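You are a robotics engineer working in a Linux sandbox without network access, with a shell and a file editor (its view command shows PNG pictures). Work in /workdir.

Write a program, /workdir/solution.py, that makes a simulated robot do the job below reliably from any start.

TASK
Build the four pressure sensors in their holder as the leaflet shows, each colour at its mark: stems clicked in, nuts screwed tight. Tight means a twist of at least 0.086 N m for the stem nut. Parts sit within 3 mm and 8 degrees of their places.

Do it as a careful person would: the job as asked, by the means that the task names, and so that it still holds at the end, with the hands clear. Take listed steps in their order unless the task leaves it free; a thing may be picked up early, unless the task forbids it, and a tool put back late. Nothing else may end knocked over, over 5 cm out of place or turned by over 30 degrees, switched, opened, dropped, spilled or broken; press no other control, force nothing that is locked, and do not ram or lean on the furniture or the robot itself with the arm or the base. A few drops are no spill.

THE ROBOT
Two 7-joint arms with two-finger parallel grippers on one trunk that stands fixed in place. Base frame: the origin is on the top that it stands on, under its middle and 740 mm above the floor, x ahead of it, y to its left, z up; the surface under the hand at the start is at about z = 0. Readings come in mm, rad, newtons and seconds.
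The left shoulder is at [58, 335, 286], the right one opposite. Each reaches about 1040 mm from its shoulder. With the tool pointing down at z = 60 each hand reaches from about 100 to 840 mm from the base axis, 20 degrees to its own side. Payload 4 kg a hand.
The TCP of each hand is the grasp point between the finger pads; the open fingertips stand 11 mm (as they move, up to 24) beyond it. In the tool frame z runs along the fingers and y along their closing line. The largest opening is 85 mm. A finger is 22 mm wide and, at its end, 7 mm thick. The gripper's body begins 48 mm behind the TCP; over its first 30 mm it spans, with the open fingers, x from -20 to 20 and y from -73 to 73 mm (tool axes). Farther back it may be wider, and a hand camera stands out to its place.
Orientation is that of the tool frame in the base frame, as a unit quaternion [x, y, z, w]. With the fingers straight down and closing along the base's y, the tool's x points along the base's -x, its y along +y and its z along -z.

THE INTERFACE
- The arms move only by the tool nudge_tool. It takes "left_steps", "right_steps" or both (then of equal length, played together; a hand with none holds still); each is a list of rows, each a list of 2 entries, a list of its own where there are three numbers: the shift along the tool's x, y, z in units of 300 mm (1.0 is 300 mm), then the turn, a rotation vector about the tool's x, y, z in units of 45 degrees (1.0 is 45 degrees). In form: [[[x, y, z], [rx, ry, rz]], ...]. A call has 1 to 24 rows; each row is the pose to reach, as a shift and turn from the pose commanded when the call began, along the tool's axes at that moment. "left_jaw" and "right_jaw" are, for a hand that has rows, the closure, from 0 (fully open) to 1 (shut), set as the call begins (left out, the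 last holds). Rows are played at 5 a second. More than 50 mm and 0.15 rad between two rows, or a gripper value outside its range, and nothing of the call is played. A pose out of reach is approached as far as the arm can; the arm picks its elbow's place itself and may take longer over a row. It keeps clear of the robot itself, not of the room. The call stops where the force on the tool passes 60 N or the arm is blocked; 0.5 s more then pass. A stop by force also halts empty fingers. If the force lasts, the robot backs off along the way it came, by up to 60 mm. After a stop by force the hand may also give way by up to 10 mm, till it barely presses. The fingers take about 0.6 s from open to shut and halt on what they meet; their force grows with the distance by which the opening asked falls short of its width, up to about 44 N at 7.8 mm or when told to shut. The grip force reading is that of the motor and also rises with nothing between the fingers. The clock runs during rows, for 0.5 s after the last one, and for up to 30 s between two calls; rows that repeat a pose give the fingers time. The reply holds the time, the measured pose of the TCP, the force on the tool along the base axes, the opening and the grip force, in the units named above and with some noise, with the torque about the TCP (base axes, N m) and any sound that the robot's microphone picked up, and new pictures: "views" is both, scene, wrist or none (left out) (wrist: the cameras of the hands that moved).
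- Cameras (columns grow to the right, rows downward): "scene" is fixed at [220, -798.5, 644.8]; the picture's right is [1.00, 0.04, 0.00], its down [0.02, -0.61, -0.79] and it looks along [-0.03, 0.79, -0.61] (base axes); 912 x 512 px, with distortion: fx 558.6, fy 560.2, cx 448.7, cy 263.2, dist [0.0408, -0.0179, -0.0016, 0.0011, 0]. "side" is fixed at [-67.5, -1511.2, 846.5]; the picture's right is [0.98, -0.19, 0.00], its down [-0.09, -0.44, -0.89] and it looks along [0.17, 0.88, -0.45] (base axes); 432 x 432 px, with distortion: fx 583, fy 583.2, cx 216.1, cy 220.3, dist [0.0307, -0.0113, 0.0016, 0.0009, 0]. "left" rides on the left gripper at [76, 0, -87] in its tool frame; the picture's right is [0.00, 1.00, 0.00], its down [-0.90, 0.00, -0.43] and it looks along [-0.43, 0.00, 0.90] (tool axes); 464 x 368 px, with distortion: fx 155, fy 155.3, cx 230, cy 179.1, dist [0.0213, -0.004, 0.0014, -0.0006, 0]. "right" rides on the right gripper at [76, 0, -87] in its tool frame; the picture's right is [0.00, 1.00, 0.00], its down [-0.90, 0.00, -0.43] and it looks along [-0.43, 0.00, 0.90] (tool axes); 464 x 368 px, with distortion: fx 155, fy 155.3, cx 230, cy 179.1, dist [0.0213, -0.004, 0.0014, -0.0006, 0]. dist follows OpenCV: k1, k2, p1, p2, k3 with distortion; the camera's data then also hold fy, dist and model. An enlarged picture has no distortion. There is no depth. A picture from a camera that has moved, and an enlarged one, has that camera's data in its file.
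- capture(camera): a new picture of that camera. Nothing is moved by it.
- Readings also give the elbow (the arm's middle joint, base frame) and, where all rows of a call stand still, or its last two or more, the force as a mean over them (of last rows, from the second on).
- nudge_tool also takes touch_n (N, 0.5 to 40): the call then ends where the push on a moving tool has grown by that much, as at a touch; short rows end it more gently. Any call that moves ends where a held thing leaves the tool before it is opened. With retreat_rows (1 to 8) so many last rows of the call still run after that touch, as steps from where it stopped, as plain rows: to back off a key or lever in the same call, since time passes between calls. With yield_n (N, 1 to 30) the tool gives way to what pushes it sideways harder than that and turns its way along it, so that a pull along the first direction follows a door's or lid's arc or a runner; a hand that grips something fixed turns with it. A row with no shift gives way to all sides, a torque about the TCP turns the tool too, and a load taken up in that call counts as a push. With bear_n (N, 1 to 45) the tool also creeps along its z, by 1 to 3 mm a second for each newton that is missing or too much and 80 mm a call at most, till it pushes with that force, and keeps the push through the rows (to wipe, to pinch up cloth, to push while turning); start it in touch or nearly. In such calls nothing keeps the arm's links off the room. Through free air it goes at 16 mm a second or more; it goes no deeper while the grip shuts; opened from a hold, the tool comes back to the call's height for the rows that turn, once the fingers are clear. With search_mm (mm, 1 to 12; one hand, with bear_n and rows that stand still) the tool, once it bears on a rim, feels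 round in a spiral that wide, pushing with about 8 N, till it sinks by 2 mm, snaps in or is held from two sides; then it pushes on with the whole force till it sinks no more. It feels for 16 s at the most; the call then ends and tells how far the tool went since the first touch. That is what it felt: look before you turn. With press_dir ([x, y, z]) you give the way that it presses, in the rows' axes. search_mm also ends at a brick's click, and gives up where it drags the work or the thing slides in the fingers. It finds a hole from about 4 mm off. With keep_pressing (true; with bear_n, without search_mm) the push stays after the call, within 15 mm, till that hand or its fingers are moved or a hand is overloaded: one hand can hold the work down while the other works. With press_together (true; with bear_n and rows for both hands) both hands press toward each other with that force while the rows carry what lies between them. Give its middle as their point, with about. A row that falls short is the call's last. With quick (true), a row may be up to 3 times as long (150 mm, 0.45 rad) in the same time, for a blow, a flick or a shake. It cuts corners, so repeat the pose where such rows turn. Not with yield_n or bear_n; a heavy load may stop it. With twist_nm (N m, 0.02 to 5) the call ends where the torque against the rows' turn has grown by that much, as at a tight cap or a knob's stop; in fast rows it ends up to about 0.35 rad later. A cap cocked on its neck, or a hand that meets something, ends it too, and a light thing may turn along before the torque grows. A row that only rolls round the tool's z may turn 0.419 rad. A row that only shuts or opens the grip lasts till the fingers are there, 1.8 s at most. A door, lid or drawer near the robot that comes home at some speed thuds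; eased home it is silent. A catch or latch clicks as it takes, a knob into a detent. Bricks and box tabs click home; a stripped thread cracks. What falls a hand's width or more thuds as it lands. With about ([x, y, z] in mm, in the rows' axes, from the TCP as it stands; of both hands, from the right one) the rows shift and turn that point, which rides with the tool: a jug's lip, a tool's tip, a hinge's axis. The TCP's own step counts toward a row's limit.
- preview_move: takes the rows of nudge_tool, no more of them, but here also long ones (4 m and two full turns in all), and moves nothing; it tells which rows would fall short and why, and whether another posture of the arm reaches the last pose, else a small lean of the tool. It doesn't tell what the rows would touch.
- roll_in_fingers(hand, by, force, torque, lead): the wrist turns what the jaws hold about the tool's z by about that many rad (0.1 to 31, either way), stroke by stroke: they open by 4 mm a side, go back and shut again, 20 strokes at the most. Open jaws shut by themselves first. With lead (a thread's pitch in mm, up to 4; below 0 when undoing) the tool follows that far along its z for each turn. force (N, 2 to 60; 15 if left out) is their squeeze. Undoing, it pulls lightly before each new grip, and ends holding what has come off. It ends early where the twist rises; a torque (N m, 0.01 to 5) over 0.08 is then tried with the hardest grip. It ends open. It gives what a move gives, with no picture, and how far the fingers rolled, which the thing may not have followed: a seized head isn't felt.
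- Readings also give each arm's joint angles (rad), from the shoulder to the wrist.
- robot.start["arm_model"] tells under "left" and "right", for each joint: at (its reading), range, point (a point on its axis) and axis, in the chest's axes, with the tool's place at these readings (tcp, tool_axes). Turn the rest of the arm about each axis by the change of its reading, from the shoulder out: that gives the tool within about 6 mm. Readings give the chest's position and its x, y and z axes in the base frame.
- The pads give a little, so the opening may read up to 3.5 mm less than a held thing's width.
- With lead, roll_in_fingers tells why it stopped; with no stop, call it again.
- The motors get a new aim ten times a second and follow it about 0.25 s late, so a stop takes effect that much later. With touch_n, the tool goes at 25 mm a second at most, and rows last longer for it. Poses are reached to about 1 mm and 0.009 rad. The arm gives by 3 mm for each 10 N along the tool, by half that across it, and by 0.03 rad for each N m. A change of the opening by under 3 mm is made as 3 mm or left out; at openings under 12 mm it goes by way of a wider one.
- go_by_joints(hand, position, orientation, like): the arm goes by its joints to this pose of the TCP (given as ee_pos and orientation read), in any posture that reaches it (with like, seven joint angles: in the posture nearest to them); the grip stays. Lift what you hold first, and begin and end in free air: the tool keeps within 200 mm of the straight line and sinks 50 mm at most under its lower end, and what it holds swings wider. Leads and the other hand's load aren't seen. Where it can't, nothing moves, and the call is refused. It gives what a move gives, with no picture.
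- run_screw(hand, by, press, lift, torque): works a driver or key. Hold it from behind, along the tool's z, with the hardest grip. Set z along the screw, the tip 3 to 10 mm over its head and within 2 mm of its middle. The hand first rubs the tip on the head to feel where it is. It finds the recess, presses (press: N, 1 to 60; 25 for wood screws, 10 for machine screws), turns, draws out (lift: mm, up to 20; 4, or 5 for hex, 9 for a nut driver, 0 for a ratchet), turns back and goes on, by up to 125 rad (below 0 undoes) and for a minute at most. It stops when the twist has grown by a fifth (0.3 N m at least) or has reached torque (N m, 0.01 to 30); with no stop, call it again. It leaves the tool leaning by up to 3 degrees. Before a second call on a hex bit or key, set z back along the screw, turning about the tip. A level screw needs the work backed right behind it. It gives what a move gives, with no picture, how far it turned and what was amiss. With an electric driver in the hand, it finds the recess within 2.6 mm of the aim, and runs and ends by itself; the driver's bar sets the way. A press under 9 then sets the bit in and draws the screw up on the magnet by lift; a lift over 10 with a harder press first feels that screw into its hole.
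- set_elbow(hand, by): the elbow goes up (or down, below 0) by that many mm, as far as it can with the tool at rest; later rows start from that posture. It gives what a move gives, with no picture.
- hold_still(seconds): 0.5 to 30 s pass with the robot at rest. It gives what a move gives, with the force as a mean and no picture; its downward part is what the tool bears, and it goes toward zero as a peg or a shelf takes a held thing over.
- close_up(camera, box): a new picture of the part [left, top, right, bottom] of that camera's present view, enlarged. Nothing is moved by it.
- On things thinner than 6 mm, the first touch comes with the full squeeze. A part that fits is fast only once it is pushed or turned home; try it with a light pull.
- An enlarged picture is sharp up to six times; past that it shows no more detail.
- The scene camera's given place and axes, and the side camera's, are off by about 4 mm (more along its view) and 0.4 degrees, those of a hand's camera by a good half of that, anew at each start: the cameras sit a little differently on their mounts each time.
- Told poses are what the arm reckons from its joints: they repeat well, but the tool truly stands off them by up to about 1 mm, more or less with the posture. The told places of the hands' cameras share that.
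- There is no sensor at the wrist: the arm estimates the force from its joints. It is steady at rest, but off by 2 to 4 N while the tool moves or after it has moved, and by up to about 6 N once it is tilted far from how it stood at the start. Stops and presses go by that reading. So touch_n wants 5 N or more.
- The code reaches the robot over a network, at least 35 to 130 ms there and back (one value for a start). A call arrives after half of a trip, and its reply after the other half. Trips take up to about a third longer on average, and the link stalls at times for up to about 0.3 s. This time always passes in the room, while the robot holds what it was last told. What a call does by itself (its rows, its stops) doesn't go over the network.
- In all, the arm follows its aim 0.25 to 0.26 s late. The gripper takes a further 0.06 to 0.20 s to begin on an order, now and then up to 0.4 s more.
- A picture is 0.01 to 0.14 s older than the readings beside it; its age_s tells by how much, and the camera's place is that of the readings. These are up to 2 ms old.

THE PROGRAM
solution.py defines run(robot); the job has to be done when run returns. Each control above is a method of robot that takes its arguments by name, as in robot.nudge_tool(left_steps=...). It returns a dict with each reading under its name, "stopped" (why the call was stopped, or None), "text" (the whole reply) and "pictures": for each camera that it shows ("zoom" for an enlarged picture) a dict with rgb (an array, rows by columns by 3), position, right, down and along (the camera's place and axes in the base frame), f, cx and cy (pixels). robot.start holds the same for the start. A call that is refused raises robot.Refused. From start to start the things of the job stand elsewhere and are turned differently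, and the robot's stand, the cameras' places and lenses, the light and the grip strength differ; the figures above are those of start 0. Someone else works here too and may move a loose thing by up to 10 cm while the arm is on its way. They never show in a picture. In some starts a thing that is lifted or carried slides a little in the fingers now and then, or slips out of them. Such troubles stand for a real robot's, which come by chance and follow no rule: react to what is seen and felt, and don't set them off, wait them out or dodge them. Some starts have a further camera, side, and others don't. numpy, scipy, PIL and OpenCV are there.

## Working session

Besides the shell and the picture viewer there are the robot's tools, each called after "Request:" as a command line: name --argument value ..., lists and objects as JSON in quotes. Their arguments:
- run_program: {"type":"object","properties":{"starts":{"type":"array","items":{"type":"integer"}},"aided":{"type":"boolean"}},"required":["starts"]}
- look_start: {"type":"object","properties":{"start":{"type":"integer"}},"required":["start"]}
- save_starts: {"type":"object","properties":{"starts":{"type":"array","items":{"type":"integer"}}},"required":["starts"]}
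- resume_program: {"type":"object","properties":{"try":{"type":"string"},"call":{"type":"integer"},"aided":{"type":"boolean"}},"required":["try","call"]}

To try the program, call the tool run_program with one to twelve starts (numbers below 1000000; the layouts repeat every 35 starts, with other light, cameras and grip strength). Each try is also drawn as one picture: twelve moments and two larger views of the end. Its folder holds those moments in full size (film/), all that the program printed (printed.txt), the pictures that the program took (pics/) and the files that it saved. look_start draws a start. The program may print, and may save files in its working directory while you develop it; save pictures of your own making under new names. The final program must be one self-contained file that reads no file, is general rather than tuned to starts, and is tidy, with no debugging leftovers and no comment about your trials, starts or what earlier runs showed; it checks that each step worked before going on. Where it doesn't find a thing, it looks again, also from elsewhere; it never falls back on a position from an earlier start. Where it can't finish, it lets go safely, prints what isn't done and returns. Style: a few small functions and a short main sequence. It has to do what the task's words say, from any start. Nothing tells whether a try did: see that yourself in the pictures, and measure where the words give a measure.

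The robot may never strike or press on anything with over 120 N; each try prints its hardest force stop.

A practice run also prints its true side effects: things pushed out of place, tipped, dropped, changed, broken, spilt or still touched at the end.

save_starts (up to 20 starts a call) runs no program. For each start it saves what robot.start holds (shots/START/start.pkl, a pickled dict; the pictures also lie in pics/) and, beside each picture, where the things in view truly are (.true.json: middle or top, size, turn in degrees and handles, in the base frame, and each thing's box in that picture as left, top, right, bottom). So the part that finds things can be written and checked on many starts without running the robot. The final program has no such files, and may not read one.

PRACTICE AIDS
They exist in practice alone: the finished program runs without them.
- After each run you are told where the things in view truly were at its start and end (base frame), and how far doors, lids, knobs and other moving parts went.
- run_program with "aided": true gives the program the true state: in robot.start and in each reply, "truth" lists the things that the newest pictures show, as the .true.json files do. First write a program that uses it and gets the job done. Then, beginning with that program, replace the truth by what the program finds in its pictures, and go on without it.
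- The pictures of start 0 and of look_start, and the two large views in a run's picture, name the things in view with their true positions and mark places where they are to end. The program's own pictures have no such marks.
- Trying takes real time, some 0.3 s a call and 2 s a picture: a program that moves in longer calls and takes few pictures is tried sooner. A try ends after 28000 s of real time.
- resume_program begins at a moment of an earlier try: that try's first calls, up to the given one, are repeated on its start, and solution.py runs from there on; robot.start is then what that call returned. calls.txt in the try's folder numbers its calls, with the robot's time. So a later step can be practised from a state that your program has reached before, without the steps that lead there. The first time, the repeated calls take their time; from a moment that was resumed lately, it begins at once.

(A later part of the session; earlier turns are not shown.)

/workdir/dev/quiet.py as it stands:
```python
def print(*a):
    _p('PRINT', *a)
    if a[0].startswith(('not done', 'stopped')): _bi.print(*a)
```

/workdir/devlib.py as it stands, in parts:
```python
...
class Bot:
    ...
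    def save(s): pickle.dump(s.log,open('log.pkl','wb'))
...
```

View /workdir/runs/030_start47/film.png

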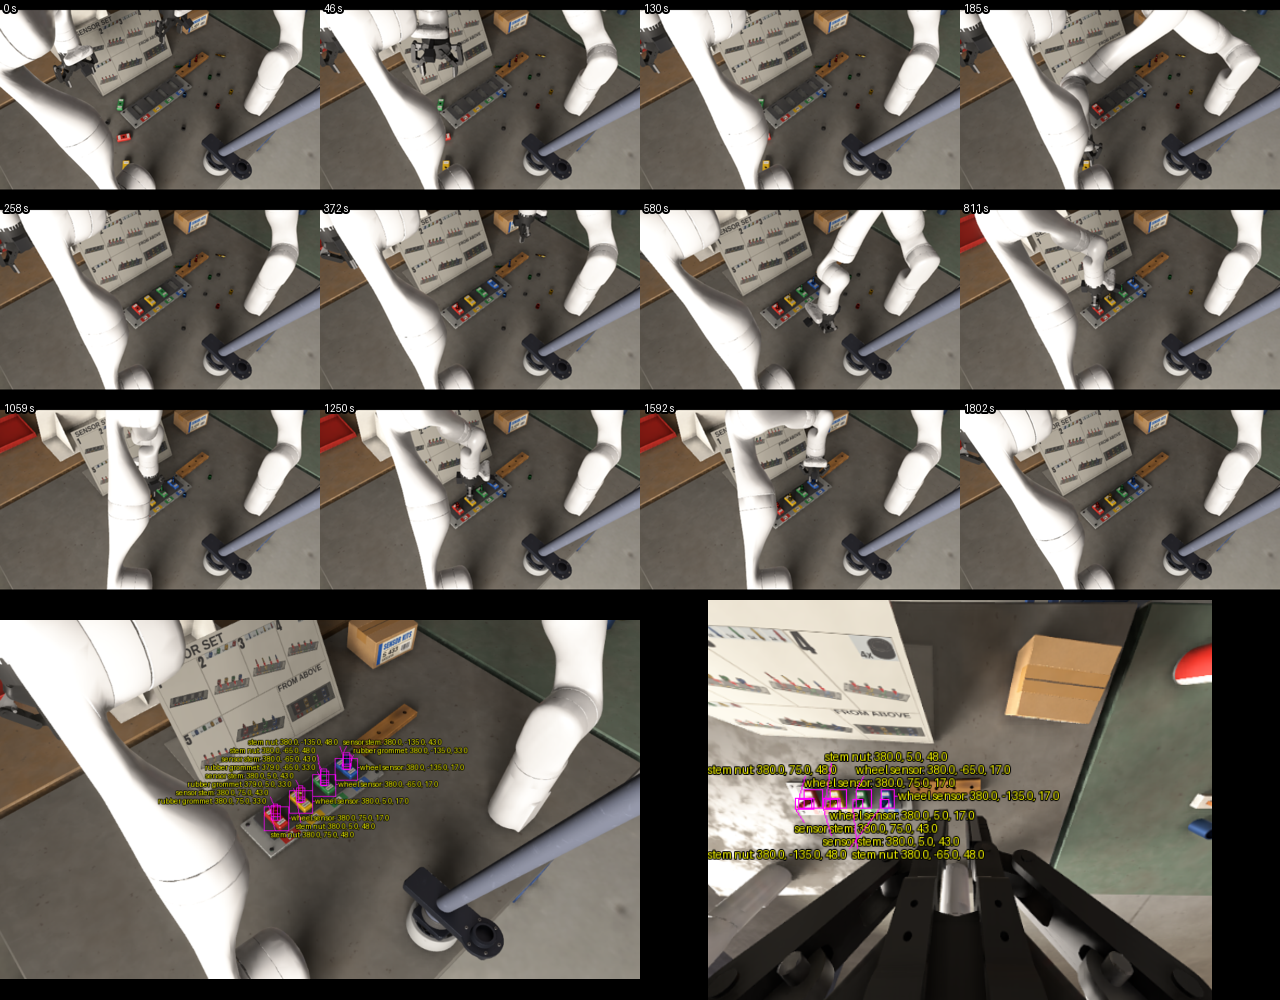

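```bash
cd /workdir && ls runs/030_start47/pics | tail -8; ls runs/030_start47/pics | wc -l; ./lg 030_start46 436 475 190
```

```text
678_zoom.json
678_zoom.png
684_zoom.json
684_zoom.png
692_zoom.json
692_zoom.png
717_zoom.json
717_zoom.png
264
 437 656.3 . nudge l 4 [271. 177.8 120. ] F [-0.7 -0.8 -2.3] Tz 0.02 o13.1 g0 
 438 656.3 < find_part yellow sensor's grommet 0.86,[176.2 113.9 0. ] [176.2 113.9 4.5] ax[0. 0. 1.] 
 438 656.3 likeness 0.79
 438 656.3 < settle yellow sensor's grommet [176.3 113.9 0. ] [176.3 113.9 4.5] ax[0. 0. 1.] 
 438 656.3 < inspect yellow sensor's grommet True 
 438 656.3 > pick yellow sensor's grommet
 438 656.3 > reach_for yellow sensor's grommet
 440 662.1 . nudge l 24 [529.1 322.8 355.7] F [-1.8 0.1 -2.1] Tz 0.17 o13.1 g0 
 441 663.5 . nudge l 4 [532.6 334.2 365.4] F [-1.4 -0.3 -2.1] Tz 0.05 o13.1 g0 
 442 664.8 . set_e l 0 {'by': 300} [532.7 334.3 365.6] F [-3.2 1.2 -1.5] Tz -0.06 o13.1 g0 
 444 669.6 . nudge r 21 [180.5 117.6 63.8] F [-0.5 -0.6 -0.3] Tz 0.16 o64.6 g0 
 444 669.6 TROUBLE the right arm fell short (out of reach)
 444 669.6 PRINT yellow sensor's grommet: the right arm fell short (out of reach)
 444 669.6 > build_in yellow sensor's grommet
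 444 669.6 > inspect yellow sensor's grommet
 446 671.6 . nudge r 7 [120.1 50.4 119.5] F [0.3 0.6 0.5] Tz 0.13 o64.6 g0 
 448 673.0 . nudge r 4 [193.5 30.5 120.4] F [-0.9 -0.5 0.1] Tz 0.17 o64.6 g0 
 449 673.0 < find_part yellow sensor's grommet 0.82,[173.5 114.2 -0. ] [173.5 114.2 4.5] ax[0. 0. 1.] 
 449 673.0 likeness 0.76
 449 673.0 < settle yellow sensor's grommet [173.5 114.2 0. ] [173.5 114.2 4.5] ax[0. 0. 1.] 
 449 673.0 < inspect yellow sensor's grommet True 
 449 673.0 > pick yellow sensor's grommet
 449 673.0 > reach_for yellow sensor's grommet
 451 675.5 . nudge r 7 [173.4 114. 63.4] F [-0.7 -0.3 0.3] Tz 0.14 o64.6 g0 
 452 677.0 . nudge r 3 {'right_jaw': 0.68} [173.4 114. 63.4] F [-0.7 -0.3 0.4] Tz 0.14 o26.9 g0 
 452 677.0 < reach_for yellow sensor's grommet right,[0. 0. 25.8],17.80 
 452 677.0 tilt 0 q [1.18 0.68 -0.21 1.78 0.21 0.7 0.02]
 453 677.0 < track yellow sensor's grommet 0.83 [174. 112.9 4.5] ax[0. 0. 1.] 
 454 678.2 . nudge r 3 [174.1 112.7 64.3] F [-0.9 1. -0.9] Tz 0.11 o26.9 g0 
 455 683.2 . nudge r 22 {'touch_n': 6} [173.8 113. 25.5] F [0.1 0.1 0.4] Tz 0.10 o26.9 g0 
 456 684.9 . nudge r 3 {'right_jaw': 0.82} [173.8 113.1 25.7] F [0.1 0.1 0.6] Tz 0.10 o14.7 g3 
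 456 684.9 < pick yellow sensor's grommet right 
 456 684.9 > carry 
 458 687.9 . nudge r 12 [379.3 -43.2 115.4] F [-1.7 -0.6 0.2] Tz 0.07 o14.7 g4 
 458 687.9 < carry [379. -42.9 28. ],True 
 458 687.9 tilt 0 q [0.65 0.53 -0.11 1.85 0.08 0.77 0.25]
 458 687.9 > insert 
 459 687.9 < track yellow sensor 0.80 [377.2 -44.1 16.5] ax[1. 0. 0.] 
 460 689.1 . nudge r 3 [376.6 -43.6 101. ] F [-0.8 -0.5 -0.4] Tz 0.08 o14.7 g3 
 461 690.9 . nudge r 24 {'touch_n': 6} [377. -43.7 88. ] F [-2.6 0.2 0.5] Tz 0.21 o16.6 g8 stopped in row 7 (right hand): the held thing left the tool
 462 692.4 . nudge r 3 {'right_jaw': 0.68} [377.2 -43.6 88. ] F [-2.9 0.5 0.4] Tz 0.20 o27.5 g0 
 462 692.4 TROUBLE it slipped out of the fingers
 462 692.4 PRINT yellow sensor's grommet: it slipped out of the fingers
 462 692.4 > build_in yellow sensor's grommet
 462 692.4 > inspect yellow sensor's grommet
 464 695.1 . nudge r 7 [317.6 -71.2 120. ] F [0.2 0.5 -0.1] Tz 0.08 o27.5 g0 
 466 696.5 . nudge r 4 [382.7 -109.1 119.3] F [-0.8 0.5 -0.3] Tz 0.09 o27.5 g0 
 467 696.5 < track yellow sensor 0.64 [377.5 -43.8 16.5] ax[1. 0.01 0. ] 
 467 696.5 < find_part yellow sensor's grommet 0.40,[324.1 -44.7 16.9] [328.6 -44.2 16.9] ax[0.99 0.12 0. ] cpu7.8
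 467 696.5 likeness 0.37
 467 696.5 < settle yellow sensor's grommet [324.1 -44.8 16.9] [328.5 -44.2 16.9] ax[0.99 0.13 0. ] 
 467 696.5 < inspect yellow sensor's grommet False cpu8.6
 467 696.5 > survey 
 469 709.4 . nudge r 21 [453.6 -44. 349.7] F [-1. -0.4 -1.3] Tz 0.13 o27.5 g0 
 470 710.6 . set_e r 0 {'by': 300} [453.5 -44. 349.9] F [-1. -0.8 -1.4] Tz 0.13 o27.5 g0 
 475 710.6 < survey 
 475 710.6 < find_part yellow sensor's grommet 0.33,[423.7 -30.9 16.9] [428.2 -30.8 16.9] ax[1. 0.03 0. ] cpu1.7
 475 710.6 > survey 
```

```bash
cd /workdir && ./ev 030_start46 476 800 150 | head -150
```

```text
524 < find_part yellow grommet 0.49 [422.9 -208.5 16.9] ax[1. 0.02 0. ]
529 < seen 0.41 yellow grommet  [421.6 -202.1 16.9] ax[1. 0.06 0. ] 
534 < seen 0.34 yellow grommet  [327.2 30.1 12.5] ax[0. 0. 1.] 
539 < find_part yellow grommet 0.28 [343.9 -43.6 23.9] ax[1. 0.03 0. ]
545 < seen 0.36 yellow grommet  [324.6 -109.6 5.1] ax[0.13 -0.22 0.97] 
550 < seen 0.34 yellow grommet  [328.7 -185.6 12.5] ax[0. 0. 1.] 
550 < find_part yellow grommet 0.41 [11.4 309.4 8.9] ax[0.61 0.79 0. ]
556 < find_part yellow grommet 0.28 [15.3 305.7 8.9] ax[0.97 0.23 0. ]
556 < find_part yellow grommet 0.41 [430.1 -114.3 8.9] ax[1. -0.01 0. ]
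562 < seen 0.53 yellow grommet  [419.7 -113.9 16.9] ax[1. -0. 0.] 
569 TROUBLE it is no longer there
569 > build_in yellow grommet
574 < seen 0.42 yellow grommet  [420.4 -165.2 8.9] ax[0.99 0.12 0. ] 
584 < find_part yellow grommet 0.41 [428. -86.7 16.9] ax[1. 0.02 0. ]
640 < find_part yellow grommet 0.46 [167.7 -721.1 4.5] ax[0. 0. 1.]
645 < seen 0.34 yellow grommet  [137.9 -737.2 4.5] ax[0. 0. 1.] 
653 < seen 0.32 yellow grommet  [329.7 29.4 12.5] ax[0. 0. 1.] 
658 < seen 0.30 yellow grommet  [329.9 -45.6 12.5] ax[0. 0. 1.] 
663 < seen 0.35 yellow grommet  [328.8 -111.9 12.5] ax[0. 0. 1.] 
668 < seen 0.30 yellow grommet  [329.2 -186.5 12.5] ax[0. 0. 1.] 
668 < find_part yellow grommet 0.43 [471.4 -725.1 8.9] ax[0.36 -0.93 0. ]
676 < seen 0.32 yellow grommet  [415.6 -746.2 8.9] ax[0.06 -1. 0. ] 
676 < find_part yellow grommet 0.41 [284.1 -726.1 8.9] ax[-0.01 -1. 0. ]
681 < seen 0.32 yellow grommet  [234. -723.7 8.9] ax[0.01 -1. 0. ] 
681 < find_part yellow grommet 0.40 [251.5 -725.3 8.9] ax[-0.04 -1. 0. ]
686 < seen 0.32 yellow grommet  [198.7 -723.8 8.9] ax[0. -1. 0.] 
686 TROUBLE it is not to be seen
686 > build_in green grommet
696 TROUBLE its top is -5 mm off its height
696 > build_in green grommet
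702 < seen 0.81 green grommet  [282. -97. 4.5] ax[0. 0. 1.] 
711 < carry [379.5 -112.9 28. ],True 
724 > build_in blue grommet
732 TROUBLE its top is -5 mm off its height
732 > build_in blue grommet
738 < seen 0.82 blue grommet  [308.9 -26.1 4.5] ax[0. 0. 1.] 
748 < carry [381. -184.7 28. ],True 
762 > build_in yellow grommet
770 > build_in red nut
775 < seen 0.92 red nut  [294.7 -316.3 10.5] ax[0. 0. 1.] 
785 < carry [380.3 27. 37. ],True 
```

```bash
cd /workdir && cat > tmp/a.py <<'E'
from PIL import Image
import glob
fs=sorted(glob.glob('runs/030_start47/pics/*_zoom.png'))
sel=[fs[-1],fs[-2],fs[-7],fs[-8],fs[-13],fs[-14]]
W=Image.new('RGB',(464*3,368*2))
for i,f in enumerate(sel):
    W.paste(Image.open(f).convert('RGB').resize((464,368)),(464*(i%3),368*(i//3)))
W.save('tmp/m.png'); print(sel)
E
python3 - < tmp/a.py; ./lg 030_start41 286 360 170
```

```text
['runs/030_start47/pics/717_zoom.png', 'runs/030_start47/pics/692_zoom.png', 'runs/030_start47/pics/665_zoom.png', 'runs/030_start47/pics/641_zoom.png', 'runs/030_start47/pics/612_zoom.png', 'runs/030_start47/pics/587_zoom.png']
 286 439.8 . nudge r 3 [279.8 105.5 101.4] F [-0.3 -1.8 -1. ] Tz -0.10 o0.0 g33 
 286 439.8 < stand_over yellow sensor's stem right,[279.9 105.6 94. ] 
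 286 439.8 tilt 0 q [1.06 0.65 -0.06 1.66 0.05 0.84 -2.45]
 287 441.5 . nudge r 8 {'touch_n': 6} [279.8 105.7 95.1] F [0. -0.1 0.8] Tz -0.09 o0.0 g34 TOUCH5
 288 442.9 . nudge r 5 {'touch_n': 6} [280.3 105.9 95.1] F [0.1 -0.4 1.3] Tz -0.07 o0.0 g35 TOUCH4
 289 445.6 . nudge r 12 {'touch_n': 24} [279.7 105.4 94. ] F [-1. 0.8 1.2] Tz -0.08 o0.0 g34 heard: snap | TOUCH10
 290 446.8 . nudge r 3 [279.5 105. 118.9] F [-0.3 0.2 -0.8] Tz -0.09 o0.0 g32 
 290 446.8 > build_in green sensor's stem
 290 446.8 > inspect green sensor's stem
 292 449.8 . nudge r 10 [378.7 -123.1 121.2] F [-0.1 -0.6 -0.5] Tz 0.02 o0.0 g32 
 294 451.3 . nudge r 4 [306. -103.9 120.1] F [0.3 -0.1 -1.2] Tz -0.04 o0.0 g32 
 295 451.3 < track stem block 0.87 [317.1 -258.7 8. ] ax[0.48 0.87 0. ] 
 295 451.3 < find_part green sensor's stem 0.77,[331.6 -162.1 9.2] [322.6 -187.4 6.4] ax[-0.33 -0.94 -0.1 ] 
 295 451.3 likeness 0.67
 295 451.3 < settle green sensor's stem [331.6 -162.2 9.2] [322.6 -187.5 6.4] ax[-0.33 -0.94 -0.1 ] 
 295 451.3 < inspect green sensor's stem True 
 295 451.3 > pick green sensor's stem
 295 451.3 > reach_for green sensor's stem
 297 463.3 . nudge r 19 [532.2 -334.6 365.8] F [0.5 0.4 -1.4] Tz -0.20 o0.0 g32 
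 299 468.1 . nudge l 20 [318. -184.5 62.8] F [0.5 0.4 0.8] Tz 0.03 o20.3 g0 
 300 469.7 . nudge l 3 {'left_jaw': 0.31} [318. -184.5 62.9] F [0.5 0.5 0.7] Tz 0.05 o58.3 g0 
 300 469.7 < reach_for green sensor's stem left,[-15.6 -9.7 23.5],54.40 cpu7.1
 300 469.7 tilt 3 q [1.01 0.87 -0.12 1.34 0.06 0.92 -0.63]
 301 469.7 < track green sensor's stem 0.79 [322.5 -186.5 6.4] ax[-0.33 -0.94 -0.1 ] 
 302 471.1 . nudge l 3 [318.7 -181.3 63.1] F [0.5 -0.2 0.8] Tz -0.01 o58.3 g0 
 303 476.1 . nudge l 22 {'touch_n': 6} [317.6 -183.5 24.6] F [0.2 -0.4 0.8] Tz 0.08 o58.3 g0 
 304 477.7 . nudge l 3 {'left_jaw': 0.47} [318.9 -184.4 27.5] F [0.5 -1.6 6.2] Tz -0.06 o45.6 g0 
 305 479.7 . nudge l 3 {'left_jaw': 0.3} [318.7 -184.4 27.7] F [-0.6 -1.2 1.5] Tz -0.09 o59.7 g0 
 305 479.7 TROUBLE the fingers did not get hold of it
 305 479.7 PRINT green sensor's stem: the fingers did not get hold of it
 305 479.7 > build_in green sensor's stem
 305 479.7 > inspect green sensor's stem
 307 483.9 . nudge l 16 [378.7 -123.3 118.8] F [-0.2 0.4 0.2] Tz -0.09 o59.7 g0 
 308 485.0 . set_e l 0 {'by': 300} [378.6 -123.4 118.8] F [-0.1 0.1 0.5] Tz -0.09 o59.7 g0 
 310 486.6 . nudge l 4 [305.7 -103.1 120.3] F [-1.3 0.8 1.3] Tz -0.19 o59.7 g0 
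 311 486.6 < track stem block 0.84 [317.7 -258.2 8. ] ax[0.49 0.87 0. ] 
 311 486.6 < find_part green sensor's stem 0.62,[330.6 -166.6 9.2] [321.4 -191.8 6.4] ax[-0.34 -0.93 -0.1 ] 
 311 486.6 likeness 0.64
 311 486.6 < settle green sensor's stem [330.7 -166.6 9.2] [321.4 -191.8 6.4] ax[-0.34 -0.93 -0.1 ] 
 311 486.6 < inspect green sensor's stem True 
 311 486.6 > pick green sensor's stem
 311 486.6 > reach_for green sensor's stem
 313 498.7 . nudge l 19 [531.8 335.5 365. ] F [0.6 0.2 1.7] Tz -0.28 o59.7 g0 
 315 502.6 . nudge r 15 [316.4 -188.3 62.5] F [0.7 0.9 -0.4] Tz 0.02 o0.0 g32 
 316 504.2 . nudge r 3 {'right_jaw': 0.31} [316.6 -188.2 62.7] F [0.6 0.9 -0.4] Tz 0.02 o58.7 g0 
 316 504.2 < reach_for green sensor's stem right,[-15.6 -9.7 23.5],54.40 cpu7.1
 316 504.2 tilt 3 q [0.47 0.47 -0.06 2.29 0.08 0.44 -1.1 ]
 317 504.2 < track green sensor's stem 0.79 [320.5 -192.3 6.4] ax[-0.35 -0.93 -0.1 ] 
 318 505.6 . nudge r 3 [317.8 -187.6 62.6] F [0.6 -0.3 -0.6] Tz 0.03 o58.7 g0 
 319 510.6 . nudge r 22 {'touch_n': 6} [316.7 -188.2 24. ] F [0.2 -0.3 0.4] Tz -0.01 o58.7 g0 
 320 512.7 . nudge r 3 {'right_jaw': 0.47} [317.8 -187.6 27.9] F [-0.6 -0.4 1.2] Tz -0.02 o45.6 g1 stopped in row 3 (right hand): the held thing left the tool
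 321 514.1 . nudge r 3 {'right_jaw': 0.3} [317.8 -187.6 27.9] F [-1.6 -0.7 -0.2] Tz 0.06 o59.7 g0 
 321 514.1 TROUBLE the fingers did not get hold of it
 321 514.1 PRINT green sensor's stem: the fingers did not get hold of it
 321 514.1 > build_in green sensor's stem
 321 514.1 > inspect green sensor's stem
 323 518.3 . nudge r 16 [376.7 -128.7 119.8] F [0.4 -1.1 -0.4] Tz -0.08 o59.7 g0 
 325 519.9 . nudge r 4 [303.2 -109.5 120.1] F [0.8 0.1 -0.2] Tz -0.02 o59.7 g0 
 326 519.9 < track stem block 0.85 [317.4 -258.9 8. ] ax[0.49 0.87 0. ] 
 326 519.9 < find_part green sensor's stem 0.49,[329.5 -169.4 9.2] [320.1 -194.6 6.4] ax[-0.35 -0.93 -0.1 ] 
 326 519.9 likeness 0.65
 326 519.9 < settle green sensor's stem [329.5 -169.4 9.2] [320.1 -194.6 6.4] ax[-0.35 -0.93 -0.1 ] 
 326 519.9 < inspect green sensor's stem True 
 326 519.9 > pick green sensor's stem
 326 519.9 > reach_for green sensor's stem
 328 541.5 . nudge r 19 [532.7 -334.3 366.1] F [0.3 0.1 -1.1] Tz -0.03 o59.7 g0 
 330 547.2 . nudge l 24 [359.1 -81.8 193.9] F [0.2 1.1 0.4] Tz -0.09 o59.7 g0 
 331 550.2 . nudge l 12 [316.8 -190.8 62.1] F [0.5 -0.2 0.4] Tz -0.10 o59.7 g0 
 332 551.9 . set_e l 0 {'by': 300} [316.8 -191. 62.6] F [-0.8 0.9 0.8] Tz -0.05 o59.7 g0 
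 333 553.1 . nudge l 3 {'left_jaw': 0.31} [316.7 -190.9 62.3] F [-0.8 0.9 0.8] Tz -0.05 o59.7 g0 
 333 553.1 < reach_for green sensor's stem left,[-15.6 -9.7 23.5],54.40 cpu16.6
 333 553.1 tilt 3 q [0.94 0.9 -0.28 1.32 0.22 0.94 2.41]
 334 553.1 < track green sensor's stem 0.62 [321. -194.2 6.4] ax[-0.35 -0.93 -0.1 ] 
 335 554.4 . nudge l 3 [317.2 -189. 62.4] F [-0.9 1.2 1. ] Tz 0.02 o59.7 g0 
 336 559.4 . nudge l 22 {'touch_n': 6} [315.9 -190.7 24. ] F [-0.4 -0.3 1.2] Tz -0.02 o59.7 g0 
 337 561.4 . nudge l 3 {'left_jaw': 0.47} [317.9 -191.9 27.5] F [-0.8 -0.7 4.2] Tz -0.05 o45.6 g1 
 338 563.3 . nudge l 3 {'left_jaw': 0.3} [317.7 -191.8 27.6] F [-1.5 0. -0.2] Tz -0.05 o59.7 g0 
 338 563.3 TROUBLE the fingers did not get hold of it
 338 563.3 PRINT green sensor's stem: the fingers did not get hold of it
 338 563.3 > build_in green sensor's stem
 338 563.3 > inspect green sensor's stem
 340 568.3 . nudge l 20 [377.3 -130.7 119. ] F [-0.1 1.5 -0.2] Tz -0.03 o59.7 g0 
 342 569.8 . nudge l 4 [303.7 -110.6 120. ] F [0.5 0.9 1.1] Tz -0.07 o59.7 g0 
 343 569.8 < track stem block 0.90 [318.4 -258.7 8. ] ax[0.49 0.87 0. ] 
 343 569.8 < find_part green sensor's stem 0.49,[328.7 -174.6 9.2] [318.5 -199.5 6.4] ax[-0.38 -0.92 -0.1 ] 
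 343 569.8 likeness 0.67
 343 569.8 < settle green sensor's stem [328.7 -174.7 9.2] [318.5 -199.5 6.4] ax[-0.38 -0.92 -0.1 ] 
 343 569.8 < inspect green sensor's stem True 
 343 569.8 > pick green sensor's stem
 343 569.8 > reach_for green sensor's stem
 345 589.4 . nudge l 19 [531.7 334.2 365.1] F [0.1 -0.6 1.2] Tz -0.19 o59.7 g0 
 346 590.7 . set_e l 0 {'by': 300} [531.6 334.3 365.3] F [1. -0.8 1.1] Tz -0.16 o59.7 g0 
 348 596.4 . nudge r 24 [308.9 -197.2 61.2] F [0.3 0.1 -0.1] Tz 0.02 o59.7 g0 
 349 597.4 . nudge r 2 [311.7 -195.9 60.4] F [0.3 0.2 -0.4] Tz -0.06 o59.7 g0 
 350 599.2 . set_e r 0 {'by': 300} [312. -195.9 60.3] F [0.1 -0.9 0. ] Tz -0.02 o59.7 g0 
 351 600.4 . nudge r 3 {'right_jaw': 0.31} [312. -195.9 60.3] F [0. -0.9 0. ] Tz -0.02 o59.7 g0 
 351 600.4 < reach_for green sensor's stem right,[-16.7 5.5 25.2],54.40 cpu14.6
 351 600.4 tilt 2 q [0.39 0.44 -0.09 2.38 0.07 0.29 2.14]
 352 600.4 < track green sensor's stem 0.60 [319.1 -201. 6.4] ax[-0.38 -0.92 -0.1 ] 
 353 601.8 . nudge r 3 [311.4 -198.9 60.2] F [-0.2 0.5 -1.4] Tz 0.03 o59.7 g0 
 354 606.6 . nudge r 21 {'touch_n': 6} [311.7 -198.1 22.3] F [-0.2 -1.5 0. ] Tz 0.01 o59.7 g0 
 355 608.2 . nudge r 3 {'right_jaw': 0.47} [311.7 -198.1 22.5] F [-0.2 -1.5 0.1] Tz 0.01 o54.0 g44 
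 355 608.2 < pick green sensor's stem right cpu14.6
 355 608.2 > carry 
 357 614.1 . nudge r 13 [545.5 -182.8 42.3] F [-1.6 -0.6 0.5] Tz -0.01 o54.0 g43 
 357 614.1 < carry [553.4 -156.7 9.2],False cpu2.4
 357 614.1 tilt 45 q [-0.03 1.28 -0.26 0.8 -0.2 1.72 2.52]
 358 617.5 . nudge r 24 {'touch_n': 6} [545.7 -182.6 22.5] F [-0.4 0.4 1.6] Tz 0.18 o54.0 g43 TOUCH14
 359 618.7 . nudge r 13 {'touch_n': 6} [545.8 -182.7 22.5] F [-0.8 0.4 1.5] Tz 0.14 o54.0 g43 TOUCH3
 360 620.1 . nudge r 3 {'right_jaw': 0.24} [545.8 -182.7 22.4] F [-0.5 0.5 0.9] Tz 0.14 o65.5 g0 
 360 620.1 > build_in green sensor's stem
 360 620.1 > inspect green sensor's stem
```

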